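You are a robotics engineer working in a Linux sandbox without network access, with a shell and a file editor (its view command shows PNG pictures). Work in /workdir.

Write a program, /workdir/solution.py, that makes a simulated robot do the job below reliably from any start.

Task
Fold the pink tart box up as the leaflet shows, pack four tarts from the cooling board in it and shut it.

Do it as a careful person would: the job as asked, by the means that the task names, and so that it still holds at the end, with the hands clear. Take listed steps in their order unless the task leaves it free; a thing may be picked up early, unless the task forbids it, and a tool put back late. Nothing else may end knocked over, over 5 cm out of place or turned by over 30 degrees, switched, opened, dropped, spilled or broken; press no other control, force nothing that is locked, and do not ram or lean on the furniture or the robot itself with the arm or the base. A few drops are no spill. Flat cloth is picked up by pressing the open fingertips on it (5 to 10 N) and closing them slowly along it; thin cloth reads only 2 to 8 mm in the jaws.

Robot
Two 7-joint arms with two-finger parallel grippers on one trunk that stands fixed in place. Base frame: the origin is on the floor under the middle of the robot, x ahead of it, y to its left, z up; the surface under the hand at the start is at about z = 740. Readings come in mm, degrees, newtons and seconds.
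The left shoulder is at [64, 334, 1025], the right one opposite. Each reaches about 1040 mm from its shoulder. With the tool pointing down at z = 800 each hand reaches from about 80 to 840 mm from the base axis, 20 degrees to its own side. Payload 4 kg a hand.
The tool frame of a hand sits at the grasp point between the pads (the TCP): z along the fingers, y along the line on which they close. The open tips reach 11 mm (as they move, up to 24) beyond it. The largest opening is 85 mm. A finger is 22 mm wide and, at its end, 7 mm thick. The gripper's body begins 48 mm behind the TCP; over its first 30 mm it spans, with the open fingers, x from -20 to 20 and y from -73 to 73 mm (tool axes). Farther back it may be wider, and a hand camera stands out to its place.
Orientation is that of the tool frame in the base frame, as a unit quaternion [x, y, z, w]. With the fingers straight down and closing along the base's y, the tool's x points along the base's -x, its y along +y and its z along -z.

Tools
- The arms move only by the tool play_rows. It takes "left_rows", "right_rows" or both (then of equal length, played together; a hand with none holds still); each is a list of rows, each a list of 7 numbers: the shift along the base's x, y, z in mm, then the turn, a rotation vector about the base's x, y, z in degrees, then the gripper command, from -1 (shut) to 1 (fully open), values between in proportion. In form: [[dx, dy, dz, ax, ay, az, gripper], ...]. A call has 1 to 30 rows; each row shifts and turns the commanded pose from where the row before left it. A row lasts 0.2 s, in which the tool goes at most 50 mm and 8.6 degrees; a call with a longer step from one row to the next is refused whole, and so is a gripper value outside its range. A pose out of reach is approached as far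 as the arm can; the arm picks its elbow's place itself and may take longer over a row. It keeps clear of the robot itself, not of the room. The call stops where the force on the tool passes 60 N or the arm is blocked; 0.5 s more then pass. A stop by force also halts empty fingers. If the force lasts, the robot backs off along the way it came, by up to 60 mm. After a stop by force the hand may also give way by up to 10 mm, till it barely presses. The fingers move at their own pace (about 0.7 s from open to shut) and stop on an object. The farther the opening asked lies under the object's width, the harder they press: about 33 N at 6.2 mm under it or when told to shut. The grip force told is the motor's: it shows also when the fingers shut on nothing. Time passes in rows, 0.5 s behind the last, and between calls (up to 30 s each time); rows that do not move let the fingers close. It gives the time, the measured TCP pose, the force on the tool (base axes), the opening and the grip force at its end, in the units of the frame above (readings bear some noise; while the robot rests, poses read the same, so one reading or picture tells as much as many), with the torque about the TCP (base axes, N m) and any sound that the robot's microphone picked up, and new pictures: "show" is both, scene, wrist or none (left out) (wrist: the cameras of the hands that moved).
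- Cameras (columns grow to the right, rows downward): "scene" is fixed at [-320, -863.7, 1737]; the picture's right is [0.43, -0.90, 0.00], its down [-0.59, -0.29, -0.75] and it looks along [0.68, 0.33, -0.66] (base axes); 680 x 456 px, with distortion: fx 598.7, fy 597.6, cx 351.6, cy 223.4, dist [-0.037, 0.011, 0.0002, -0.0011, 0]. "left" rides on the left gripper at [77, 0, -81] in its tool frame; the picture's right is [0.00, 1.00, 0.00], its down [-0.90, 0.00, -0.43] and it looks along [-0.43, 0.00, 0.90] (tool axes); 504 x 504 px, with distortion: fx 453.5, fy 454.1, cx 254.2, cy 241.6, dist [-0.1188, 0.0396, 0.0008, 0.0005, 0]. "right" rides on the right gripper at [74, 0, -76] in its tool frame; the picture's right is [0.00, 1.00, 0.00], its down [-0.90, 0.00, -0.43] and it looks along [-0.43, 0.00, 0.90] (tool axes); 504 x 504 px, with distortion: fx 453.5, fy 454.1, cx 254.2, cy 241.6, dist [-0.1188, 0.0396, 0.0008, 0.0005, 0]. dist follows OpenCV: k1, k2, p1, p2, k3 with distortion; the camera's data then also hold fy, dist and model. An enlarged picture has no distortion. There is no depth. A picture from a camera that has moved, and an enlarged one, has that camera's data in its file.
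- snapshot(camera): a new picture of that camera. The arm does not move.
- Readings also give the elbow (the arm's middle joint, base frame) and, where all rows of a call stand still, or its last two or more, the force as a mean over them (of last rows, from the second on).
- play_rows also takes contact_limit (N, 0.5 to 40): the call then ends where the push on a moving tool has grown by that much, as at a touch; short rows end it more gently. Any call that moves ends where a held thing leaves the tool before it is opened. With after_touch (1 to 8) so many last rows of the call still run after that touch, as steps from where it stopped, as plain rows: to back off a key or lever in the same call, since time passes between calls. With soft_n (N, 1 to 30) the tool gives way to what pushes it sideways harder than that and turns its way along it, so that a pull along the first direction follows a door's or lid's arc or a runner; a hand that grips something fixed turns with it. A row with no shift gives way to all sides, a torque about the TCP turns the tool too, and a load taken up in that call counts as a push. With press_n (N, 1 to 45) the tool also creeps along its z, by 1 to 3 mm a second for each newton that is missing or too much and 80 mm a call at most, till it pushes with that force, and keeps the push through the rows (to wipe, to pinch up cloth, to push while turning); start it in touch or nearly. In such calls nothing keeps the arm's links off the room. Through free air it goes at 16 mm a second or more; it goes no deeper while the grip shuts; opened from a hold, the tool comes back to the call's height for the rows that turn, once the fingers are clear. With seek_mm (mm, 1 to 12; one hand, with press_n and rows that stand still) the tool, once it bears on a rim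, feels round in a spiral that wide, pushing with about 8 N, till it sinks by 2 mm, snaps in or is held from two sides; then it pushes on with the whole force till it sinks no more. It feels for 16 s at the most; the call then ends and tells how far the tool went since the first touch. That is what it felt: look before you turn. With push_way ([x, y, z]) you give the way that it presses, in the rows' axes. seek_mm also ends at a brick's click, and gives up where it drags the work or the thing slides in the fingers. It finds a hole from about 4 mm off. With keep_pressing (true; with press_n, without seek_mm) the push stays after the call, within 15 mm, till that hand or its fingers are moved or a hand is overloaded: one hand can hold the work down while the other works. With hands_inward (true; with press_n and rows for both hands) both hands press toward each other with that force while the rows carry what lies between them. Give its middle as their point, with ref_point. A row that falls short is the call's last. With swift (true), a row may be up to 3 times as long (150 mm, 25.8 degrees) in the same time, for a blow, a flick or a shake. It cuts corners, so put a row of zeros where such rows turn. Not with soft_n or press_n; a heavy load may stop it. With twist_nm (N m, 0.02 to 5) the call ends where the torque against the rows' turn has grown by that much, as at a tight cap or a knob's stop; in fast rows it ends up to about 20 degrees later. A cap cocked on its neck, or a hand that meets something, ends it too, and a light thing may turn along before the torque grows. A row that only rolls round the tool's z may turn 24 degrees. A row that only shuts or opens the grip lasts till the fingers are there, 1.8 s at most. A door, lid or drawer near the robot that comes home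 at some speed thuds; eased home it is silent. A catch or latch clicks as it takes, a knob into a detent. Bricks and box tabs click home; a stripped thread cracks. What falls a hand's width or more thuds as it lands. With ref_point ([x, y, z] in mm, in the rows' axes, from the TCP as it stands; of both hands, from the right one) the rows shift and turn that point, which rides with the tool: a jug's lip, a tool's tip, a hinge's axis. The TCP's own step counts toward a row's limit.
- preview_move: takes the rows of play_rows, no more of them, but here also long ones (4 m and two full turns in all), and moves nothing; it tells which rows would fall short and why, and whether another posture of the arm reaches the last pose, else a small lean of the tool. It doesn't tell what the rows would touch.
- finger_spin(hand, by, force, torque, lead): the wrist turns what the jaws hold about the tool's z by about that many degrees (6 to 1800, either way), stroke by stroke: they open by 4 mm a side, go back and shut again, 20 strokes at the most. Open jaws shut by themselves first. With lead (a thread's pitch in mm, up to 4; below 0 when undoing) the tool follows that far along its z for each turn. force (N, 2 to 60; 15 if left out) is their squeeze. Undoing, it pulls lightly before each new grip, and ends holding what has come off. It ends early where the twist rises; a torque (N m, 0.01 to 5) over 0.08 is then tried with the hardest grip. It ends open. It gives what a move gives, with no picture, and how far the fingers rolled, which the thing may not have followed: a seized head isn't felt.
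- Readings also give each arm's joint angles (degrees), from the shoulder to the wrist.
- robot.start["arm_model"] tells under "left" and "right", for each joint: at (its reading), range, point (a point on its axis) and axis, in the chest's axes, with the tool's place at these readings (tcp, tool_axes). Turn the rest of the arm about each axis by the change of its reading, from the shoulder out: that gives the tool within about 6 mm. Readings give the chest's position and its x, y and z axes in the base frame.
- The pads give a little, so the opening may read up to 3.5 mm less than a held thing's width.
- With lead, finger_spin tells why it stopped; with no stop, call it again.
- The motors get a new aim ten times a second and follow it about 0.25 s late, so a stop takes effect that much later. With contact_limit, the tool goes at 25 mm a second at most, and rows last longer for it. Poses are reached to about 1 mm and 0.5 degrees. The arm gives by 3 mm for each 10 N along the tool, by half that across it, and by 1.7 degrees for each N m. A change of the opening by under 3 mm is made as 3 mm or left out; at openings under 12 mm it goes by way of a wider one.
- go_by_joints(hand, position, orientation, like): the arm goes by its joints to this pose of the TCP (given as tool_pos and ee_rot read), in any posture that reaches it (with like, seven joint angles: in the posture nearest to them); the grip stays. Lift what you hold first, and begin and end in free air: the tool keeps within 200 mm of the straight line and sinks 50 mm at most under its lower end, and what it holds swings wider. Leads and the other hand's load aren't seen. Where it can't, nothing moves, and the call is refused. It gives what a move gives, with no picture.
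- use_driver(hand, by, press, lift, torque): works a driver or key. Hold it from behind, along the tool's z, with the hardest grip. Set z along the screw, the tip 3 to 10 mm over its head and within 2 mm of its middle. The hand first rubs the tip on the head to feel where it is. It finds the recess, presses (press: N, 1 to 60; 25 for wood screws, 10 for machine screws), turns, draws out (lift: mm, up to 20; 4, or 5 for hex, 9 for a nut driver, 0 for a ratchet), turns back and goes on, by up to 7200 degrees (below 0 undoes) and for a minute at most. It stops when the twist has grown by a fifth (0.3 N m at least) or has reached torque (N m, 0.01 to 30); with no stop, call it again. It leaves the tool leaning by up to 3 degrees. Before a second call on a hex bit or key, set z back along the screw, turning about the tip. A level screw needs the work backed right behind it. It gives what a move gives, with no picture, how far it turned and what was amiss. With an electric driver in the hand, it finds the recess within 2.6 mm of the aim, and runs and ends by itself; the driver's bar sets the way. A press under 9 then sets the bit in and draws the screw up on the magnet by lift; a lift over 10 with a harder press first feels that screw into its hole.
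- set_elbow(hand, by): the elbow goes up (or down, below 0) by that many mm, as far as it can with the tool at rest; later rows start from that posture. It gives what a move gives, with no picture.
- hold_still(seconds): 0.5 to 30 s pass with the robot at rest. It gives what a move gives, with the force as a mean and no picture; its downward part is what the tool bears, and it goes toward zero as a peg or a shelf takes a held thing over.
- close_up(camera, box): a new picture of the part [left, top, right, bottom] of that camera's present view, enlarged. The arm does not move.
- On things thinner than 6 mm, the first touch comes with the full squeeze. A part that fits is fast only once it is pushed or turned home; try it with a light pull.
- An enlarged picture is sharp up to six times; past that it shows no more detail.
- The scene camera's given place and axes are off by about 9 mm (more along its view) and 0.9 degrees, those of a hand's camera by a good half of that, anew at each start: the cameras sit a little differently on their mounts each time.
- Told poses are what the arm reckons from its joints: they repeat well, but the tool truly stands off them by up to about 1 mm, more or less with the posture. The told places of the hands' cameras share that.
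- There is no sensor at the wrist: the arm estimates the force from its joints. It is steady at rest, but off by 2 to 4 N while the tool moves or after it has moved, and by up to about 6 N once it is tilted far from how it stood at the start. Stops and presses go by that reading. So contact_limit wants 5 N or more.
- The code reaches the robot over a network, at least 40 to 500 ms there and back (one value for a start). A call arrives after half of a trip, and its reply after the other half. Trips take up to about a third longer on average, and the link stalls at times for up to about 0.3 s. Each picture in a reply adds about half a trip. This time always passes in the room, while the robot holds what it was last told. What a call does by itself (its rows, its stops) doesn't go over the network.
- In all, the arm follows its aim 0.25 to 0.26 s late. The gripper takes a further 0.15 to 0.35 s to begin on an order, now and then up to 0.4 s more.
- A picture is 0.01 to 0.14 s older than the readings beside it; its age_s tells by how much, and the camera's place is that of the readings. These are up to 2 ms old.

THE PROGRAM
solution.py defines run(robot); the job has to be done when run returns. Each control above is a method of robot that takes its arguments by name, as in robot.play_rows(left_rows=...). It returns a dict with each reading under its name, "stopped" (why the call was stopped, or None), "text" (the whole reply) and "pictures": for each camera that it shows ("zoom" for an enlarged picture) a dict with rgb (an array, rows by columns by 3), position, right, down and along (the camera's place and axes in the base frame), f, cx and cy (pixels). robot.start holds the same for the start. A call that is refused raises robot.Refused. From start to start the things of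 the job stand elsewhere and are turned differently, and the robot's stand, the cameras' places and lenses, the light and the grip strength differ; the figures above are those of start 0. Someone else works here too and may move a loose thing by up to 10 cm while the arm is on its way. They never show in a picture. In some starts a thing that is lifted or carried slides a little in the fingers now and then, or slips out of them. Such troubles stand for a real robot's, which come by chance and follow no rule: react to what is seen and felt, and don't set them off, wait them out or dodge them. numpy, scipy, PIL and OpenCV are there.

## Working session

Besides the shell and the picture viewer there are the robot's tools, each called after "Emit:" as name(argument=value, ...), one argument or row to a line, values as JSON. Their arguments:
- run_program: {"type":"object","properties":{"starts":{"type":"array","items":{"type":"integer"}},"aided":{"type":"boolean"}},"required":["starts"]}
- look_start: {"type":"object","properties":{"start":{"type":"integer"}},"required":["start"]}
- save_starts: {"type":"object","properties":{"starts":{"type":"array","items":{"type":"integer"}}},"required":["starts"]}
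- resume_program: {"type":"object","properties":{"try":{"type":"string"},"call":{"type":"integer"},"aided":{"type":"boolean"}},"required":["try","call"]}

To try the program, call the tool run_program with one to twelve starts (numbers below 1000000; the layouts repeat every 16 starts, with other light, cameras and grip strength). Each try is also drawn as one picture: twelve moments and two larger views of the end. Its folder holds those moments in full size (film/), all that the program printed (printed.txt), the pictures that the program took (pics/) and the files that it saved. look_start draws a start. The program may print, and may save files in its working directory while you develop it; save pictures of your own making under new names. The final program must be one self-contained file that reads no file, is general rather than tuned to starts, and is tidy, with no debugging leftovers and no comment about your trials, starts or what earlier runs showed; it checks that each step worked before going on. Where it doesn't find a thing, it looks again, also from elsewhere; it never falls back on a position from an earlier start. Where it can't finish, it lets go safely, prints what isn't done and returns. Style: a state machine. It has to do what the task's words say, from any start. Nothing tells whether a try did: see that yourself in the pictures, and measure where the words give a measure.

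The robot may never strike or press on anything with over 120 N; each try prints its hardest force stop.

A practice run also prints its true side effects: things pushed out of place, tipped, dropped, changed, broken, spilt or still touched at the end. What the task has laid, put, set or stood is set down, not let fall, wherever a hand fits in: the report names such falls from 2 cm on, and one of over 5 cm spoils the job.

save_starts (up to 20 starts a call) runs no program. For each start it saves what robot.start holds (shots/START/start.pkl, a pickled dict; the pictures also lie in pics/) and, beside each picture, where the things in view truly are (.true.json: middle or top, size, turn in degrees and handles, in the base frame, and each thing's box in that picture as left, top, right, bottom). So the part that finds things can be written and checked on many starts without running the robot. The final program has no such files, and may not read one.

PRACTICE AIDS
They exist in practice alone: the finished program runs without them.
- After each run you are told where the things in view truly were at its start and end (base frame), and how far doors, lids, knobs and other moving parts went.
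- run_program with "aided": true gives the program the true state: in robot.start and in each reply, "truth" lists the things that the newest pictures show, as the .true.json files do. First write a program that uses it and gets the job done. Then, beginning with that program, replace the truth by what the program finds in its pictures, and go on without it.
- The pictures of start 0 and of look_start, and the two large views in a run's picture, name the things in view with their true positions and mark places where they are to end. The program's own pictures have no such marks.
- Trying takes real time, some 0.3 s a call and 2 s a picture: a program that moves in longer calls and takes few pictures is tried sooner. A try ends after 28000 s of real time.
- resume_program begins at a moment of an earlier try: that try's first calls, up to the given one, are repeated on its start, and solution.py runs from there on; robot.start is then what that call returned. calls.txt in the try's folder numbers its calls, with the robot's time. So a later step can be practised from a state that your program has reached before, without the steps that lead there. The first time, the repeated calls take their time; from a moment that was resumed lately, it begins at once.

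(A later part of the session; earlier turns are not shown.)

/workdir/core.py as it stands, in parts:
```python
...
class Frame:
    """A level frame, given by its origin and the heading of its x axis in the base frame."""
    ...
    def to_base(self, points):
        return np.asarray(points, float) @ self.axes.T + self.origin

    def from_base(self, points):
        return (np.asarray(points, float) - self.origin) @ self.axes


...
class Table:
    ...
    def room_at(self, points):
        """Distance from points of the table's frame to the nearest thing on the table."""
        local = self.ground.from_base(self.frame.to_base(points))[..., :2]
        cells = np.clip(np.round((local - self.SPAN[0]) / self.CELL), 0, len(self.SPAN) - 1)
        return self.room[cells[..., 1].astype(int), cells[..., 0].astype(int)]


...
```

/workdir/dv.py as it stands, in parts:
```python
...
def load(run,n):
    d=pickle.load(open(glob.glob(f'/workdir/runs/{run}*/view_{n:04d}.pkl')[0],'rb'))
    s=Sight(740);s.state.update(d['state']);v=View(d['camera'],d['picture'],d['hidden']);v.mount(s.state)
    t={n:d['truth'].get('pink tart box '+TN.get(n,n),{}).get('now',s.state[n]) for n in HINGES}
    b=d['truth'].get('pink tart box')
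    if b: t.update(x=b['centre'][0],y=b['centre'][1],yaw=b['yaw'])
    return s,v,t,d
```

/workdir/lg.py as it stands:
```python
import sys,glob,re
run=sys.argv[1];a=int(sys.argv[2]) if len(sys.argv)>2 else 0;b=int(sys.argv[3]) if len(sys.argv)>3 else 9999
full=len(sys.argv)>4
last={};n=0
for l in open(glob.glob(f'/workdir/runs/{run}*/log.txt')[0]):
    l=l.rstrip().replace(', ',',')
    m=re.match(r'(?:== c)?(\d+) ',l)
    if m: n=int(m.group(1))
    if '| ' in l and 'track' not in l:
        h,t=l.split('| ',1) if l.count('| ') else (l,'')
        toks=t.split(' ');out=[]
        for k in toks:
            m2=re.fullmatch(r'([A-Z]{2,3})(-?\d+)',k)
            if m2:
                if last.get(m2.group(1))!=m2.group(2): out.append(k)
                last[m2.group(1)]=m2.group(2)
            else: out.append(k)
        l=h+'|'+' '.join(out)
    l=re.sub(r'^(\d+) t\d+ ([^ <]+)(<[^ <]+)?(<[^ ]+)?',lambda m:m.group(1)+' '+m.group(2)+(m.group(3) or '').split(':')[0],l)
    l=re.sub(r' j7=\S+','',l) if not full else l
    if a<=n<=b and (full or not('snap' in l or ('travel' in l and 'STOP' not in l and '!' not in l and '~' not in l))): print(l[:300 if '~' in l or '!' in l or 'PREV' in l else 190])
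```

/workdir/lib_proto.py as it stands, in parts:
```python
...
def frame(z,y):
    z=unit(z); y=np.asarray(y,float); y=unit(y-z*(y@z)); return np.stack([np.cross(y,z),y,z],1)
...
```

Emit:
run_program(
  starts=[5,6,8,10,7,15],
  aided=true,
)

```text
start 5: the program ran to its end; ended at 954 s after 474 calls; force stops 0; side effects: none; picture: runs/061_start5/film.png
truly, at the start (base frame, mm): pink tart box middle [600.0, -334.0, 741.0], turned 124.0 degrees; tart middle [875.0, -315.0, 759.0], turned 29.0 degrees; pink tart box inside top [599.0, -335.0, 743.0], turned 124.0 degrees; tart middle [834.0, -242.0, 759.0], turned 66.0 degrees; tart middle [794.0, -170.0, 759.0], turned 103.0 degrees; tart middle [753.0, -98.0, 759.0], turned 140.0 degrees; juice strainer middle [711.0, 187.0, 753.0], turned -45.0 degrees; juice cup middle [647.0, 251.0, 758.0], turned -45.0 degrees; pink tart box right back ear middle [460.0, -311.0, 741.0], turned to 0.0 degrees (shut 90.0, open 0.0); pink tart box right lid wing middle [381.0, -375.0, 741.0], turned to 0.0 degrees (shut 90.0, open 0.0); pink tart box back wall middle [514.0, -392.0, 741.0], turned to -0.0 degrees (shut 90.0, open 0.0); pink tart box lid middle [433.0, -447.0, 741.0], turned to 0.0 degrees (shut 90.0, open 0.0); spindle cap middle [771.0, 134.0, 748.0], turned -45.0 degrees; pink tart box right side middle [545.0, -253.0, 741.0], turned to 0.0 degrees (shut 90.0, open 0.0); pink tart box lid flap middle [356.0, -499.0, 741.0], turned to 0.0 degrees (shut 90.0, open 0.0); pink tart box left lid wing middle [480.0, -522.0, 741.0], turned to 0.0 degrees (shut 90.0, open 0.0)
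truly, at the end (base frame, mm): pink tart box middle [568.0, -269.0, 741.0], turned 136.0 degrees; pink tart box inside top [567.0, -271.0, 743.0], turned 136.0 degrees; pink tart box right side middle [513.0, -216.0, 763.0], turned to 90.4 degrees (shut 90.0, open 0.0); pink tart box right lid wing middle [514.0, -223.0, 768.0], turned to 95.2 degrees (shut 90.0, open 0.0); pink tart box wall top middle [623.0, -213.0, 785.0], turned to 83.1 degrees (shut 90.0, open 0.0); pink tart box lid flap middle [617.0, -219.0, 767.0], turned to 86.3 degrees (shut 90.0, open 0.0); pink tart box inner wall middle [620.0, -216.0, 764.0], turned to 95.9 degrees (shut 90.0, open 0.0); pink tart box front wall middle [625.0, -211.0, 763.0], turned to 89.4 degrees (shut 90.0, open 0.0); pink tart box lid middle [563.0, -274.0, 784.0], turned to 93.2 degrees (shut 90.0, open 0.0); pink tart box left back ear middle [551.0, -362.0, 763.0], turned to 89.4 degrees (shut 90.0, open 0.0); pink tart box back wall middle [510.0, -329.0, 763.0], turned to 87.1 degrees (shut 90.0, open 0.0); pink tart box left lid wing middle [615.0, -322.0, 768.0], turned to 95.5 degrees (shut 90.0, open 0.0); pink tart box left side middle [623.0, -323.0, 763.0], turned to 90.4 degrees (shut 90.0, open 0.0); tart box leaflet middle [741.0, -587.0, 873.0], turned -142.0 degrees; cooling board middle [814.0, -206.0, 745.0], turned 29.0 degrees; crate end middle [322.0, -696.0, 810.0], turned -135.0 degrees
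truly, parts that move: pink tart box right back ear turns from 90 (shut) to 0 (open) degrees: 0 at the start, -62.5 to 154.7 on the way, 89.4 at the end; pink tart box right lid wing turns from 90 (shut) to 0 (open) degrees: 0 at the start, -10.4 to 162.8 on the way, 95.2 at the end; pink tart box back wall turns from 90 (shut) to 0 (open) degrees: -0 at the start, -0 to 90.6 on the way, 87.1 at the end; pink tart box lid turns from 90 (shut) to 0 (open) degrees: 0 at the start, -24.2 to 93.2 on the way, 93.2 at the end; pink tart box right side turns from 90 (shut) to 0 (open) degrees: 0 at the start, 0 to 155.6 on the way, 90.4 at the end; pink tart box lid flap turns from 90 (shut) to 0 (open) degrees: 0 at the start, 0 to 103.3 on the way, 86.3 at the end; pink tart box left lid wing turns from 90 (shut) to 0 (open) degrees: 0 at the start, 0 to 163.7 on the way, 95.5 at the end; pink tart box left back ear turns from 90 (shut) to 0 (open) degrees: 0 at the start, -62.6 to 158.1 on the way, 89.4 at the end
end c474 t954 real 603s err[1.0, -2.2, 0.8] 0.2 WT80/83 LBE92/89 | FW89 WT83 IW96 BW87 LID93 FL86 LS90 LBE89 LFE90 LW96 RS90 RBE89 RFE90 RW95

start 6: the program ran to its end; ended at 1005 s after 488 calls; force stops 0; side effects: none; picture: runs/061_start6/film.png
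truly, at the start (base frame, mm): pink tart box middle [612.0, -343.0, 741.0], turned 134.0 degrees; tart middle [917.0, -282.0, 759.0], turned -81.0 degrees; pink tart box inside top [610.0, -344.0, 743.0], turned 134.0 degrees; tart middle [882.0, -207.0, 759.0], turned -118.0 degrees; tart middle [953.0, -357.0, 759.0], turned -44.0 degrees; tart middle [846.0, -132.0, 759.0], turned -155.0 degrees; pink tart box back wall middle [537.0, -414.0, 741.0], turned to -0.0 degrees (shut 90.0, open 0.0); pink tart box right back ear middle [470.0, -344.0, 741.0], turned to 0.0 degrees (shut 90.0, open 0.0); pink tart box right lid wing middle [403.0, -421.0, 741.0], turned to 0.0 degrees (shut 90.0, open 0.0); pink tart box lid middle [467.0, -483.0, 741.0], turned to 0.0 degrees (shut 90.0, open 0.0); pink tart box left lid wing middle [526.0, -548.0, 741.0], turned to 0.0 degrees (shut 90.0, open 0.0); pink tart box left back ear middle [606.0, -484.0, 741.0], turned to 0.0 degrees (shut 90.0, open 0.0); pink tart box right side middle [543.0, -272.0, 741.0], turned to 0.0 degrees (shut 90.0, open 0.0); pink tart box lid flap middle [399.0, -547.0, 741.0], turned to 0.0 degrees (shut 90.0, open 0.0); pink tart box left side middle [680.0, -413.0, 741.0], turned to 0.0 degrees (shut 90.0, open 0.0); crate end middle [393.0, -696.0, 810.0], turned -135.0 degrees
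truly, at the end (base frame, mm): pink tart box middle [595.0, -314.0, 741.0], turned 135.0 degrees; pink tart box inside top [594.0, -315.0, 743.0], turned 135.0 degrees; pink tart box right side middle [541.0, -260.0, 763.0], turned to 89.9 degrees (shut 90.0, open 0.0); pink tart box right lid wing middle [542.0, -267.0, 768.0], turned to 96.3 degrees (shut 90.0, open 0.0); pink tart box wall top middle [650.0, -258.0, 785.0], turned to 82.2 degrees (shut 90.0, open 0.0); pink tart box lid flap middle [644.0, -263.0, 766.0], turned to 86.2 degrees (shut 90.0, open 0.0); pink tart box inner wall middle [648.0, -260.0, 764.0], turned to 96.7 degrees (shut 90.0, open 0.0); pink tart box front wall middle [653.0, -255.0, 763.0], turned to 89.4 degrees (shut 90.0, open 0.0); pink tart box lid middle [590.0, -319.0, 784.0], turned to 93.3 degrees (shut 90.0, open 0.0); pink tart box right back ear middle [503.0, -333.0, 763.0], turned to 89.3 degrees (shut 90.0, open 0.0); pink tart box left back ear middle [577.0, -406.0, 763.0], turned to 89.3 degrees (shut 90.0, open 0.0); pink tart box back wall middle [537.0, -372.0, 763.0], turned to 87.1 degrees (shut 90.0, open 0.0); pink tart box left lid wing middle [642.0, -366.0, 768.0], turned to 96.3 degrees (shut 90.0, open 0.0); pink tart box left side middle [650.0, -367.0, 763.0], turned to 89.8 degrees (shut 90.0, open 0.0); crate end middle [393.0, -696.0, 810.0], turned -135.0 degrees; crate end middle [366.0, -723.0, 810.0], turned -135.0 degrees
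truly, parts that move: pink tart box back wall turns from 90 (shut) to 0 (open) degrees: -0 at the start, -0 to 90.6 on the way, 87.1 at the end; pink tart box right back ear turns from 90 (shut) to 0 (open) degrees: 0 at the start, -65.1 to 156 on the way, 89.3 at the end; pink tart box right lid wing turns from 90 (shut) to 0 (open) degrees: 0 at the start, -9.7 to 162.8 on the way, 96.3 at the end; pink tart box lid turns from 90 (shut) to 0 (open) degrees: 0 at the start, -23 to 93.3 on the way, 93.3 at the end; pink tart box left lid wing turns from 90 (shut) to 0 (open) degrees: 0 at the start, 0 to 163 on the way, 96.3 at the end; pink tart box left back ear turns from 90 (shut) to 0 (open) degrees: 0 at the start, -63.9 to 160.1 on the way, 89.3 at the end; pink tart box right side turns from 90 (shut) to 0 (open) degrees: 0 at the start, 0 to 156.5 on the way, 89.9 at the end; pink tart box lid flap turns from 90 (shut) to 0 (open) degrees: 0 at the start, 0 to 107.6 on the way, 86.2 at the end
c391 place_tart: the tart is not in the fingers
end c488 t1004 real 649s err[-0.0, -0.1, 0.9] -0.4 WT79/82 LID91/93 LBE93/89 | FW89 WT82 IW97 BW87 LID93 FL86 LS90 LBE89 LFE90 LW96 RS90 RBE89 RFE90 RW96

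start 8: the program ran to its end; ended at 680 s after 291 calls; force stops 0; side effects: none; picture: runs/061_start8/film.png
truly, at the start (base frame, mm): pink tart box middle [576.0, -472.0, 741.0], turned 136.0 degrees; tart middle [826.0, -357.0, 759.0], turned 78.0 degrees; pink tart box inside top [574.0, -474.0, 743.0], turned 136.0 degrees; tart middle [881.0, -419.0, 759.0], turned 41.0 degrees; tart middle [772.0, -294.0, 759.0], turned 115.0 degrees; tart middle [717.0, -232.0, 759.0], turned 152.0 degrees; pink tart box lid middle [436.0, -617.0, 741.0], turned to 0.0 degrees (shut 90.0, open 0.0); pink tart box left lid wing middle [498.0, -681.0, 741.0], turned to 0.0 degrees (shut 90.0, open 0.0); pink tart box back wall middle [504.0, -547.0, 741.0], turned to -0.0 degrees (shut 90.0, open 0.0); pink tart box lid flap middle [371.0, -685.0, 741.0], turned to 0.0 degrees (shut 90.0, open 0.0); pink tart box left back ear middle [575.0, -614.0, 741.0], turned to 0.0 degrees (shut 90.0, open 0.0); pink tart box right lid wing middle [370.0, -558.0, 741.0], turned to 0.0 degrees (shut 90.0, open 0.0); crate end middle [287.0, -731.0, 810.0], turned -135.0 degrees; pink tart box right back ear middle [434.0, -478.0, 741.0], turned to 0.0 degrees (shut 90.0, open 0.0); crate end middle [260.0, -758.0, 810.0], turned -135.0 degrees; pink tart box left side middle [646.0, -540.0, 741.0], turned to 0.0 degrees (shut 90.0, open 0.0)
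truly, at the end (base frame, mm): pink tart box middle [431.0, -334.0, 741.0], turned 136.0 degrees; tart middle [826.0, -357.0, 759.0], turned 78.0 degrees; pink tart box inside top [430.0, -335.0, 743.0], turned 136.0 degrees; tart middle [881.0, -419.0, 759.0], turned 41.0 degrees; tart middle [772.0, -294.0, 759.0], turned 115.0 degrees; tart middle [717.0, -232.0, 759.0], turned 152.0 degrees; pink tart box right side middle [376.0, -281.0, 763.0], turned to 89.9 degrees (shut 90.0, open 0.0); pink tart box wall top middle [486.0, -277.0, 785.0], turned to 81.5 degrees (shut 90.0, open 0.0); pink tart box inner wall middle [483.0, -280.0, 764.0], turned to 97.5 degrees (shut 90.0, open 0.0); pink tart box front wall middle [488.0, -275.0, 763.0], turned to 89.4 degrees (shut 90.0, open 0.0); pink tart box right back ear middle [340.0, -353.0, 763.0], turned to 92.0 degrees (shut 90.0, open 0.0); pink tart box left back ear middle [415.0, -426.0, 763.0], turned to 93.2 degrees (shut 90.0, open 0.0); pink tart box back wall middle [359.0, -408.0, 742.0], turned to 0.0 degrees (shut 90.0, open 0.0); pink tart box lid middle [291.0, -479.0, 742.0], turned to -0.1 degrees (shut 90.0, open 0.0); pink tart box left lid wing middle [353.0, -542.0, 742.0], turned to -0.0 degrees (shut 90.0, open 0.0); pink tart box left side middle [486.0, -387.0, 763.0], turned to 89.9 degrees (shut 90.0, open 0.0)
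truly, parts that move: pink tart box lid turns from 90 (shut) to 0 (open) degrees: 0 at the start, -0.3 to 0 on the way, -0.1 at the end; pink tart box left lid wing turns from 90 (shut) to 0 (open) degrees: 0 at the start, 0 to 0 on the way, -0 at the end; pink tart box back wall turns from 90 (shut) to 0 (open) degrees: -0 at the start, -0 to 0.4 on the way, 0 at the end; pink tart box lid flap turns from 90 (shut) to 0 (open) degrees: 0 at the start, 0 to 0 on the way, 0 at the end; pink tart box left back ear turns from 90 (shut) to 0 (open) degrees: 0 at the start, -68.5 to 160.2 on the way, 93.2 at the end; pink tart box right lid wing turns from 90 (shut) to 0 (open) degrees: 0 at the start, 0 to 0 on the way, -0 at the end; pink tart box right back ear turns from 90 (shut) to 0 (open) degrees: 0 at the start, -66.7 to 157.7 on the way, 92 at the end; pink tart box left side turns from 90 (shut) to 0 (open) degrees: 0 at the start, -0.1 to 157.8 on the way, 89.9 at the end
c226 fold_back_wall: the left arm stopped: out of reach
c246 fold_back_wall: the left arm stopped: out of reach
c266 fold_back_wall: the left arm stopped: out of reach
c286 fold_back_wall: the left arm stopped: out of reach
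Not done: raising the back wall, folding the lid's wings and flap, packing four tarts, shutting the lid
end c291 t679 real 420s err[-0.2, -0.4, 1.0] -0.2  | FW89 WT82 IW98 LS90 LBE93 LFE90 RS90 RBE92 RFE90

start 10: the program ran to its end; ended at 808 s after 343 calls; force stops 1, the hardest at 60 N; side effects: none; picture: runs/061_start10/film.png
truly, at the start (base frame, mm): pink tart box middle [564.0, -453.0, 741.0], turned 141.0 degrees; tart middle [765.0, -262.0, 759.0], turned 71.0 degrees; pink tart box inside top [563.0, -454.0, 743.0], turned 141.0 degrees; tart middle [719.0, -193.0, 759.0], turned 108.0 degrees; tart middle [674.0, -124.0, 759.0], turned 145.0 degrees; tart middle [811.0, -331.0, 759.0], turned 34.0 degrees; pink tart box right back ear middle [424.0, -471.0, 741.0], turned to 0.0 degrees (shut 90.0, open 0.0); pink tart box right lid wing middle [367.0, -556.0, 741.0], turned to 0.0 degrees (shut 90.0, open 0.0); pink tart box right side middle [488.0, -391.0, 741.0], turned to 0.0 degrees (shut 90.0, open 0.0); pink tart box back wall middle [499.0, -533.0, 741.0], turned to -0.0 degrees (shut 90.0, open 0.0); pink tart box lid middle [438.0, -610.0, 741.0], turned to 0.0 degrees (shut 90.0, open 0.0); crate end middle [287.0, -731.0, 810.0], turned -135.0 degrees; pink tart box lid flap middle [379.0, -682.0, 741.0], turned to 0.0 degrees (shut 90.0, open 0.0); pink tart box right front ear middle [554.0, -309.0, 741.0], turned to -0.0 degrees (shut 90.0, open 0.0); pink tart box left back ear middle [576.0, -594.0, 741.0], turned to 0.0 degrees (shut 90.0, open 0.0); pink tart box left lid wing middle [505.0, -667.0, 741.0], turned to 0.0 degrees (shut 90.0, open 0.0)
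truly, at the end (base frame, mm): pink tart box middle [400.0, -368.0, 741.0], turned 138.0 degrees; tart middle [765.0, -262.0, 759.0], turned 71.0 degrees; pink tart box inside top [399.0, -369.0, 743.0], turned 138.0 degrees; tart middle [719.0, -193.0, 759.0], turned 108.0 degrees; tart middle [674.0, -124.0, 759.0], turned 145.0 degrees; tart middle [811.0, -331.0, 759.0], turned 34.0 degrees; pink tart box right side middle [344.0, -316.0, 763.0], turned to 90.3 degrees (shut 90.0, open 0.0); pink tart box right front ear middle [418.0, -276.0, 763.0], turned to 86.5 degrees (shut 90.0, open 0.0); pink tart box inner wall middle [463.0, -298.0, 784.0], turned to 63.4 degrees (shut 90.0, open 0.0); pink tart box wall top middle [477.0, -284.0, 773.0], turned to 55.5 degrees (shut 90.0, open 0.0); pink tart box front wall middle [466.0, -295.0, 755.0], turned to 40.1 degrees (shut 90.0, open 0.0); pink tart box right back ear middle [309.0, -390.0, 763.0], turned to 90.4 degrees (shut 90.0, open 0.0); pink tart box left back ear middle [386.0, -460.0, 762.0], turned to 91.8 degrees (shut 90.0, open 0.0); pink tart box lid middle [266.0, -515.0, 758.0], turned to -13.9 degrees (shut 90.0, open 0.0); pink tart box left lid wing middle [329.0, -577.0, 758.0], turned to -0.0 degrees (shut 90.0, open 0.0); pink tart box back wall middle [331.0, -443.0, 748.0], turned to 16.8 degrees (shut 90.0, open 0.0)
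truly, parts that move: pink tart box right back ear turns from 90 (shut) to 0 (open) degrees: 0 at the start, -61.7 to 155.2 on the way, 90.4 at the end; pink tart box right lid wing turns from 90 (shut) to 0 (open) degrees: 0 at the start, -1.2 to 0 on the way, -0.4 at the end; pink tart box right side turns from 90 (shut) to 0 (open) degrees: 0 at the start, 0 to 155.3 on the way, 90.3 at the end; pink tart box back wall turns from 90 (shut) to 0 (open) degrees: -0 at the start, -0 to 40.1 on the way, 16.8 at the end; pink tart box lid turns from 90 (shut) to 0 (open) degrees: 0 at the start, -14.1 to 0 on the way, -13.9 at the end; pink tart box lid flap turns from 90 (shut) to 0 (open) degrees: 0 at the start, 0 to 0 on the way, 0 at the end; pink tart box right front ear turns from 90 (shut) to 0 (open) degrees: -0 at the start, -61.7 to 144.2 on the way, 86.5 at the end; pink tart box left back ear turns from 90 (shut) to 0 (open) degrees: 0 at the start, -67.1 to 158.2 on the way, 91.8 at the end
c223 fold_back_wall: the left arm stopped: stopped in row 15 (right hand): the force on the tool passed its limit at 60 N (the readings are from after the stop); the commanded pose is now the measured one
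c231 fold_back_wall: the box has left its place at the edge
c320 fold_back_wall: the box has slid under the holding fingers
c338 fold_back_wall: the left arm stopped: out of reach
Not done: raising the back wall, folding the lid's wings and flap, packing four tarts, shutting the lid
end c343 t808 real 582s err[-1.3, -0.6, 0.9] 0.6 FW86/40 WT83/56 IW96/63 BW5/17 LID0/-14 RFE90/86 | FW40 WT56 IW63 BW17 LID-14 LS92 LBE92 LFE88 RS90 RBE90 RFE86

start 7: the program ran to its end; ended at 1012 s after 535 calls; force stops 0; side effects: none; picture: runs/061_start7/film.png
truly, at the start (base frame, mm): pink tart box middle [636.0, -464.0, 741.0], turned 134.0 degrees; tart middle [897.0, -195.0, 759.0], turned 99.0 degrees; pink tart box inside top [635.0, -465.0, 743.0], turned 134.0 degrees; tart middle [733.0, -220.0, 759.0], turned 173.0 degrees; tart middle [815.0, -207.0, 759.0], turned 136.0 degrees; tart middle [651.0, -232.0, 759.0], turned -150.0 degrees; pink tart box right back ear middle [494.0, -465.0, 741.0], turned to 0.0 degrees (shut 90.0, open 0.0); pink tart box back wall middle [561.0, -536.0, 741.0], turned to -0.0 degrees (shut 90.0, open 0.0); pink tart box right side middle [568.0, -393.0, 741.0], turned to 0.0 degrees (shut 90.0, open 0.0); pink tart box right lid wing middle [427.0, -542.0, 741.0], turned to 0.0 degrees (shut 90.0, open 0.0); pink tart box lid middle [491.0, -604.0, 741.0], turned to 0.0 degrees (shut 90.0, open 0.0); pink tart box left back ear middle [630.0, -606.0, 741.0], turned to 0.0 degrees (shut 90.0, open 0.0); pink tart box right front ear middle [644.0, -321.0, 741.0], turned to -0.0 degrees (shut 90.0, open 0.0); pink tart box left side middle [704.0, -535.0, 741.0], turned to 0.0 degrees (shut 90.0, open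 0.0); pink tart box left lid wing middle [550.0, -669.0, 741.0], turned to 0.0 degrees (shut 90.0, open 0.0); pink tart box front wall middle [710.0, -393.0, 741.0], turned to -0.0 degrees (shut 90.0, open 0.0)
truly, at the end (base frame, mm): pink tart box middle [487.0, -420.0, 741.0], turned 134.0 degrees; pink tart box inside top [486.0, -422.0, 743.0], turned 134.0 degrees; pink tart box right side middle [434.0, -366.0, 763.0], turned to 89.9 degrees (shut 90.0, open 0.0); pink tart box right lid wing middle [434.0, -373.0, 767.0], turned to 92.9 degrees (shut 90.0, open 0.0); pink tart box wall top middle [544.0, -366.0, 785.0], turned to 81.7 degrees (shut 90.0, open 0.0); pink tart box lid flap middle [538.0, -371.0, 765.0], turned to 85.8 degrees (shut 90.0, open 0.0); pink tart box inner wall middle [541.0, -368.0, 764.0], turned to 97.3 degrees (shut 90.0, open 0.0); pink tart box front wall middle [546.0, -363.0, 763.0], turned to 89.4 degrees (shut 90.0, open 0.0); pink tart box lid middle [482.0, -425.0, 783.0], turned to 93.7 degrees (shut 90.0, open 0.0); pink tart box right back ear middle [395.0, -438.0, 763.0], turned to 89.3 degrees (shut 90.0, open 0.0); pink tart box left back ear middle [467.0, -512.0, 763.0], turned to 89.4 degrees (shut 90.0, open 0.0); pink tart box back wall middle [428.0, -478.0, 763.0], turned to 87.1 degrees (shut 90.0, open 0.0); pink tart box left lid wing middle [533.0, -474.0, 767.0], turned to 95.6 degrees (shut 90.0, open 0.0); pink tart box left side middle [541.0, -475.0, 763.0], turned to 90.3 degrees (shut 90.0, open 0.0); crate end middle [322.0, -767.0, 810.0], turned -135.0 degrees; crate end middle [296.0, -793.0, 810.0], turned -135.0 degrees
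truly, parts that move: pink tart box right back ear turns from 90 (shut) to 0 (open) degrees: 0 at the start, -58.6 to 163.6 on the way, 89.3 at the end; pink tart box back wall turns from 90 (shut) to 0 (open) degrees: -0 at the start, -0.1 to 90.7 on the way, 87.1 at the end; pink tart box right side turns from 90 (shut) to 0 (open) degrees: 0 at the start, 0 to 154.4 on the way, 89.9 at the end; pink tart box right lid wing turns from 90 (shut) to 0 (open) degrees: 0 at the start, 0 to 157.8 on the way, 92.9 at the end; pink tart box lid turns from 90 (shut) to 0 (open) degrees: 0 at the start, -2.5 to 93.7 on the way, 93.7 at the end; pink tart box left back ear turns from 90 (shut) to 0 (open) degrees: 0 at the start, -66.8 to 158.1 on the way, 89.4 at the end; pink tart box right front ear turns from 90 (shut) to 0 (open) degrees: -0 at the start, -58.6 to 143.7 on the way, 89.5 at the end; pink tart box left side turns from 90 (shut) to 0 (open) degrees: 0 at the start, -0.1 to 156.9 on the way, 90.3 at the end
c214 roll_front: the tabs did not catch in their slots
c440 place_tart: the tart is not in the fingers
end c535 t1012 real 653s err[-0.4, -1.3, 0.4] -0.2 LID91/94 LBE92/89 RBE95/89 | FW89 WT82 IW97 BW87 LID94 FL86 LS90 LBE89 LFE90 LW96 RS90 RBE89 RFE90 RW93

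start 15: the program ran to its end; ended at 1140 s after 491 calls; force stops 1, the hardest at 114 N; side effects: none; picture: runs/061_start15/film.png
truly, at the start (base frame, mm): pink tart box middle [663.0, 34.0, 741.0], turned -178.0 degrees; tart middle [734.0, 330.0, 759.0], turned 117.0 degrees; pink tart box inside top [663.0, 32.0, 743.0], turned -178.0 degrees; tart middle [570.0, 358.0, 759.0], turned -169.0 degrees; tart middle [815.0, 316.0, 759.0], turned 80.0 degrees; tart middle [652.0, 344.0, 759.0], turned 154.0 degrees; pink tart box right back ear middle [569.0, -73.0, 741.0], turned to 0.0 degrees (shut 90.0, open 0.0); spindle cap middle [450.0, 590.0, 748.0], turned 0.0 degrees; pink tart box right side middle [565.0, 30.0, 741.0], turned to 0.0 degrees (shut 90.0, open 0.0); juice strainer middle [370.0, 585.0, 753.0], turned 0.0 degrees; pink tart box right lid wing middle [583.0, -174.0, 741.0], turned to 0.0 degrees (shut 90.0, open 0.0); pink tart box right front ear middle [560.0, 135.0, 741.0], turned to -0.0 degrees (shut 90.0, open 0.0); cooling board middle [692.0, 337.0, 745.0], turned 80.0 degrees; press spindle middle [370.0, 700.0, 782.0], turned 0.0 degrees; pink tart box back wall middle [667.0, -69.0, 741.0], turned to -0.0 degrees (shut 90.0, open 0.0); spindle holder middle [370.0, 700.0, 762.0], turned 0.0 degrees
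truly, at the end (base frame, mm): pink tart box middle [593.0, 34.0, 741.0], turned -179.0 degrees; pink tart box inside top [593.0, 33.0, 743.0], turned -179.0 degrees; pink tart box right side middle [516.0, 33.0, 763.0], turned to 90.3 degrees (shut 90.0, open 0.0); pink tart box right lid wing middle [522.0, 29.0, 768.0], turned to 96.2 degrees (shut 90.0, open 0.0); pink tart box wall top middle [591.0, 113.0, 785.0], turned to 81.4 degrees (shut 90.0, open 0.0); pink tart box lid flap middle [592.0, 105.0, 766.0], turned to 86.2 degrees (shut 90.0, open 0.0); pink tart box inner wall middle [591.0, 109.0, 764.0], turned to 97.5 degrees (shut 90.0, open 0.0); pink tart box front wall middle [591.0, 116.0, 763.0], turned to 89.4 degrees (shut 90.0, open 0.0); pink tart box lid middle [593.0, 27.0, 784.0], turned to 93.3 degrees (shut 90.0, open 0.0); pink tart box right back ear middle [542.0, -45.0, 763.0], turned to 89.4 degrees (shut 90.0, open 0.0); pink tart box left back ear middle [646.0, -43.0, 763.0], turned to 89.4 degrees (shut 90.0, open 0.0); pink tart box back wall middle [594.0, -48.0, 763.0], turned to 87.1 degrees (shut 90.0, open 0.0); pink tart box left lid wing middle [663.0, 31.0, 768.0], turned to 95.2 degrees (shut 90.0, open 0.0); pink tart box left side middle [669.0, 36.0, 763.0], turned to 90.2 degrees (shut 90.0, open 0.0); crate end middle [720.0, -314.0, 810.0], turned -90.0 degrees; crate end middle [720.0, -352.0, 810.0], turned -90.0 degrees
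truly, parts that move: pink tart box right back ear turns from 90 (shut) to 0 (open) degrees: 0 at the start, -66.1 to 158.8 on the way, 89.4 at the end; pink tart box right side turns from 90 (shut) to 0 (open) degrees: 0 at the start, 0 to 157.2 on the way, 90.3 at the end; pink tart box right lid wing turns from 90 (shut) to 0 (open) degrees: 0 at the start, -11.5 to 162.2 on the way, 96.2 at the end; pink tart box right front ear turns from 90 (shut) to 0 (open) degrees: -0 at the start, -66.2 to 146.6 on the way, 89.6 at the end; pink tart box back wall turns from 90 (shut) to 0 (open) degrees: -0 at the start, -0 to 90.7 on the way, 87.1 at the end; pink tart box lid turns from 90 (shut) to 0 (open) degrees: 0 at the start, -28.9 to 93.3 on the way, 93.3 at the end; pink tart box front wall turns from 90 (shut) to 0 (open) degrees: -0 at the start, -0 to 90.8 on the way, 89.4 at the end; pink tart box wall top turns from 90 (shut) to 0 (open) degrees: 0 at the start, 0 to 98.1 on the way, 81.4 at the end
c230 fold_lid: the left arm stopped: out of reach
While letting go: the left arm stopped: out of reach
end c491 t1140 real 686s err[-1.2, -0.7, 0.9] 0.1 LBE93/89 RBE92/89 | FW89 WT81 IW98 BW87 LID93 FL86 LS90 LBE89 LFE90 LW95 RS90 RBE89 RFE90 RW96
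```

```bash
cd /workdir; grep -n "STOP" runs/061_start15/log.txt | grep -v "changed by\|left the tool\|as much" | cut -c1-100 ; python lg.py 061_start15 218 240 full | grep -v "snap" | cut -c1-250
```

```text
429:393 t909 lift_elbow:789<travel:751<park:1107 L0 tip[-32.3, 18.9, 104.3] F[-0.0, -1.6, -4.2] w58.
218 raise_wall:1330<fold_back_wall L15 tip[65.5,97.9,24.7] F[0.6,5.3,-9.6] w0.0g18.9 j7=84/60/17/100/71/46/-152,el491 |box[-5.8,-1.8] 1.0 BW72 RW-12
219 wait:648<raise_wall L0 tip[64.6,97.0,25.2] F[0.0,5.2,-9.6] w0.0g19.0 j7=84/60/17/100/71/46/-152,el491 R0 tip[-13.6,-28.6,4.5] F[0.4,-0.5,32.8] w0.0g14.1 j7=38/62/5/55/-10/67/-32,el480 |b
220 raise_wall:1332<fold_back_wall L7 tip[117.4,121.8,85.1] F[-3.8,-2.1,1.9] w0.0g19.0 j7=88/54/12/96/62/57/-142,el531 |box[-6.8,-1.8] 2.0 ~ARMS 41
221 rise:798<look L2 tip[118.3,121.8,116.9] F[-5.4,-2.1,1.2] w0.0g19.2 j7=87/50/12/96/61/59/-139,el553 |box[-6.8,-1.8] 2.0 BW27 ~ARMS 25
222 travel:754<look L4 tip[123.5,109.6,194.4] F[-3.4,-0.7,0.8] w85.2g0.2 j7=77/30/6/108/62/45/-118,el650 |box[-6.8,-1.8] 2.0 ~ARMS 28
   track True 0.84 2.0s err[-1.1,0.8,0.9] -0.2 WT84/81 BW18/27 LID-17/0 | est BW18
== c223 t536 fold_lid err[-1.1,0.8,0.9] -0.2 WT84/81 BW18/27 LID-17/0 edge 41,47 |
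224 reaches:764<approach PREVIEW left hand would fall short: row 1,2,3 (row 1: the arm would meet the other arm; short by 7.0 mm and 1.0 degrees; another posture of the arm reaches the last pose)
225 travel:754<park L6 tip[182.6,-70.1,140.5] F[-4.2,-1.2,1.2] w85.2g0.0 j7=77/21/10/137/75/36/-142,el677 |box[-1.1,0.8] -0.2
226 reaches:764<approach PREVIEW left hand would fall short: row 3,4,5 (row 3: the arm would meet the other arm; short by 7.0 mm and 0.0 degrees; another posture of the arm reaches the last pose)
227 straighten:783<approach L0 tip[182.2,-69.7,140.5] F[-3.4,-0.4,0.8] w85.2g0.0 j7=70/21/1/136/-103/-39/36,el677 |box[-0.1,0.8] -0.2 RS90
228 travel:754<approach L6 tip[58.8,100.7,144.7] F[-3.7,-0.9,1.2] w0.0g19.3 j7=59/34/-3/105/-113/-38/68,el634 |box[-0.1,0.8] -0.2 ~ARMS 18 !left hand out of reach,approached as far as the arm can: row 5 (row 5: the arm would meet the other arm; short
229 travel:754<approach L2 tip[58.6,101.1,145.0] F[-3.1,-1.3,2.0] w0.0g19.7 j7=59/34/-3/105/-113/-38/68,el634 |box[-0.1,0.8] -0.2 ~ARMS 17 !left hand out of reach,approached as far as the arm can: row 1 (row 1: the arm would meet the other arm; short
230 travel:754<approach L2 tip[58.6,101.1,144.9] F[-3.0,-1.3,2.0] w0.0g19.7 j7=59/34/-3/105/-113/-38/68,el634 |box[-0.1,0.8] -0.2 ~ARMS 18 !left hand out of reach,approached as far as the arm can: row 1 (row 1: the arm would meet the other arm; short
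FAILURE fold_lid the left arm stopped: out of reach
231 rise:798<withdraw L2 tip[58.7,101.1,144.9] F[-3.1,-1.4,2.0] w0.0g19.0 j7=59/34/-3/105/-113/-38/68,el634 |box[-0.1,0.8] -0.2 ~ARMS 17 !left hand out of reach,approached as far as the arm can: row 1 (row 1: the arm would meet the other arm; short b
232 rise:798<withdraw R5 tip[0.3,-19.1,149.0] F[0.4,0.6,-1.3] w0.0g19.2 j7=37/54/5/45/-9/88/-34,el529 |box[1.9,1.7] -0.2 ~ARMS 50
233 travel:754<park R6 tip[-39.7,149.9,245.4] F[0.4,0.5,-1.1] w0.0g19.7 j7=25/38/7/60/-4/83/-18,el618 |box[1.9,1.7] -0.2 LID-29
234 travel:754<park L6 tip[174.4,-71.8,131.4] F[-3.2,-0.9,2.1] w0.0g19.9 j7=68/21/-1/137/-102/-40/34,el678 |box[1.9,1.7] -0.2
== c234 t565 fold_lid err[1.9,1.7,0.9] -0.2 WT84/81 BW18/27 LID-17/-29 edge 41,47 |
235 travel:754<look R6 tip[-64.5,-24.0,213.6] F[-1.4,0.4,-2.4] w85.2g0.1 j7=37/50/6/44/-5/80/-32,el553 |box[1.9,1.7] -0.2
   track True 0.91 0.3s err[-0.7,-0.0,0.9] -0.1 WT84/81 BW18/27 LID-17/-29 | est
238 travel:754<approach R4 tip[-8.6,-24.5,94.6] F[1.5,0.4,-1.5] w0.0g19.3 j7=37/58/4/47/-8/81/-32,el508 |box[-0.7,-0.0] -0.1
239 touches:714<press_down R2 tip[-9.3,-25.4,7.0] F[1.9,-0.4,-1.1] w0.0g19.3 j7=37/64/3/51/-8/72/-31,el470 |box[-0.7,-0.0] -0.1
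240 press_down:1186<hold R6 tip[-10.2,-26.6,4.0] F[13.0,8.0,33.1] w0.0g14.1 j7=37/64/3/52/-8/71/-31,el470 |box[-1.7,0.0] -0.1
```

```bash
cd /workdir && python lg.py 061_start8 216 228 full | grep -v "snap" | cut -c1-330; echo; python lg.py 061_start10 214 226 full | grep -v "snap" | cut -c1-300; python - <<'E'
from dv import *
import glob
for r in sorted(glob.glob('runs/061*')+glob.glob('runs/056*')+glob.glob('runs/053_start0')):
    fs=sorted(glob.glob(r+'/state_*.pkl'))
    for f in fs:
        d=pickle.load(open(f,'rb'))
        if d['next']=='fold_left_side':
            st=d['state'];B=Frame([st[k] for k in 'xyz'],st['yaw'])
            print(r[5:],[B.from_base(d['arms'][s]['shoulder'])[:2].round() for s in('left','right')],'room',d['table'].room_at(d['table'].frame.from_base(B.to_base([(0,y,0) for y in(-175,313)]))));break
E
```

```text
216 press_down:1186<hold R6 tip[-9.9,-25.6,4.0] F[3.3,5.2,34.0] w0.0g34.2 j7=-5/40/-3/110/-6/35/-36,el606 |box[-0.1,-0.2] -0.5
217 press_down:1188<hold R3 tip[-9.9,-25.6,4.0] F[-0.2,1.4,32.5] w0.0g34.5 j7=-5/40/-3/111/-6/35/-36,el607 |box[-0.1,-0.2] -0.5
218 lift_elbow:789<travel L0 tip[182.4,-71.3,141.4] F[-0.5,0.4,-1.2] w85.2g0.2 j7=89/31/28/120/-26/-5/1,el644 |box[-0.1,-0.2] -0.5 !left hand out of reach,approached as far as the arm can: row 1
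219 travel:754<look L6 tip[124.2,109.9,193.4] F[-0.8,3.0,-0.1] w85.2g0.1 j7=96/38/18/91/47/24/-81,el613 |box[-0.1,-0.2] -0.5 ~ARMS 27
   track True 0.94 0.2s err[0.1,-0.1,1.0] -0.4 WT84/81 | est
221 reaches:764<approach PREVIEW left hand would fall short: row 3 (row 3: the arm would meet the robot's body; short by 9.0 mm and 0.0 degrees; another posture of the arm reaches the last pose)
222 travel:754<park L6 tip[181.8,-69.5,142.6] F[-0.6,2.8,-0.7] w85.2g0.1 j7=99/34/43/120/56/-8/-83,el630 |box[0.1,-0.1] -0.4
223 reaches:764<approach PREVIEW left hand would fall short: row 4 (row 4: the arm would meet the robot's body; short by 9.0 mm and 0.0 degrees; another posture of the arm reaches the last pose)
224 straighten:783<approach L0 tip[181.2,-68.6,142.5] F[-0.0,2.5,-3.1] w85.2g0.0 j7=69/29/1/119/-70/-16/50,el652 |box[0.1,-0.1] -0.4
225 travel:754<approach L6 tip[118.6,113.3,70.8] F[1.1,3.4,0.4] w0.0g34.2 j7=89/55/-4/98/-72/-48/33,el526 |box[0.1,-0.1] -0.4 ~ARMS 35
226 raise_wall:1327<fold_back_wall L3 tip[108.3,107.5,-16.2] F[0.1,5.6,-1.7] w0.0g34.0 j7=88/66/-3/94/-64/-50/22,el454 |box[0.1,-0.1] -0.4 !left hand out of reach,approached as far as the arm can: row 3 (row 3: the arm would meet the robot's body; short by 8.0 mm and 0.0 degrees)
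FAILURE fold_back_wall the left arm stopped: out of reach
227 withdraw:1779<recover L4 tip[159.5,113.4,16.0] F[-2.8,3.0,-0.5] w0.0g34.1 j7=92/61/-5/102/-67/-54/21,el489 |box[-0.7,-0.8] -0.4 ~ARMS 49
228 rise:798<withdraw L5 tip[159.6,112.8,186.7] F[0.3,2.0,-2.8] w0.0g33.6 j7=91/40/-6/102/-85/-49/47,el608 |box[-0.7,-0.8] -0.4 ~ARMS 33

214 touches:714<press_down R2 tip[-8.6,-25.0,7.2] F[-0.3,1.8,-0.5] w0.0g35.6 j7=-6/40/-2/109/-7/37/-38,el606 |box[-0.4,-0.1] 0.3
215 press_down:1186<hold R6 tip[-8.8,-25.2,3.9] F[5.4,7.8,34.2] w0.0g34.1 j7=-5/40/-2/109/-7/36/-38,el605 |box[-0.4,-0.1] 0.3
216 press_down:1188<hold R3 tip[-8.9,-25.2,3.8] F[1.8,4.7,32.3] w0.0g33.7 j7=-5/40/-2/110/-7/35/-38,el606 |box[-0.4,-0.1] 0.3
217 travel:754<look L6 tip[124.3,109.5,194.0] F[-0.5,-0.6,0.6] w85.2g0.0 j7=100/37/27/96/36/14/-68,el617 |box[-1.0,-0.9] 0.3 IW63 ~ARMS 47
   track True 0.95 0.3s err[-1.0,-1.0,0.9] 0.2 FW90/52 WT84/54 IW96/63 LFE90/87 RFE90/87 | est
220 travel:754<approach L4 tip[118.2,115.5,73.0] F[-1.5,-0.5,0.0] w0.0g35.0 j7=69/61/-36/99/118/70/-138,el490 |box[-1.0,-1.0] 0.2 ~ARMS 45
221 raise_wall:1327<fold_back_wall L3 tip[107.4,106.9,-24.3] F[-0.9,-0.7,0.7] w0.0g35.4 j7=70/73/-32/94/127/70/-145,el411 |box[-1.0,-1.0] 0.2
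222 touches:714<raise_wall L1 tip[68.9,108.1,-23.8] F[-1.6,-1.0,-0.8] w0.0g35.4 j7=68/74/-31/88/126/66/-140,el405 |box[-1.0,-1.0] 0.2 ~ARMS 48
223 raise_wall:1330<fold_back_wall L15 tip[70.3,108.3,18.8] F[-0.4,0.8,-1.3] w0.0g34.8 j7=66/68/-33/92/124/63/-138,el446 |box[-4.9,-6.9] 0.2 BW40 STOP stopped in row 15 (right hand): the for
FAILURE fold_back_wall the left arm stopped: stopped in row 15 (right hand): the force on the tool passed its limit at 60 N (the readings are from after the stop); the commanded pose is now 
224 withdraw:1779<recover L4 tip[119.2,112.1,51.5] F[-1.8,-0.4,-0.6] w0.0g35.4 j7=68/63/-35/100/121/68/-140,el480 |box[-4.9,-6.9] 0.2
225 rise:798<withdraw L4 tip[119.4,111.6,186.5] F[-1.2,-0.4,-0.2] w0.0g35.8 j7=65/48/-41/99/106/64/-124,el572 |box[-4.9,-6.9] 0.2 BW15 ~ARMS 48
226 rise:798<withdraw R5 tip[-12.0,-28.3,175.3] F[1.0,0.4,-0.4] w0.0g35.7 j7=-4/23/0/100/-6/62/-41,el673 |box[-4.9,-6.9] 0.2
053_start0 [array([ 786., -191.]), array([313., 282.])] room [178.69 138.36]
056_start14 [array([743., -96.]), array([255., 363.])] room [ 43.94 182.39]
056_start15 [array([ 470., -317.]), array([492., 352.])] room [118.39  93.09]
056_start2 [array([ 485., -307.]), array([488., 362.])] room [ 66.33 100.66]
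056_start7 [array([ 781., -225.]), array([311., 252.])] room [ 33.6  120.36]
061_start10 [array([ 747., -175.]), array([255., 278.])] room [104.66 128.76]
061_start15 [array([ 472., -316.]), array([491., 353.])] room [118.    93.48]
061_start5 [array([740., -84.]), array([274., 395.])] room [ 59.92 189.81]
061_start6 [array([787., -67.]), array([302., 393.])] room [125.53 147.49]
061_start7 [array([ 795., -212.]), array([307., 246.])] room [ 40.36 115.88]
061_start8 [array([ 728., -223.]), array([267., 261.])] room [113.51 117.17]
```

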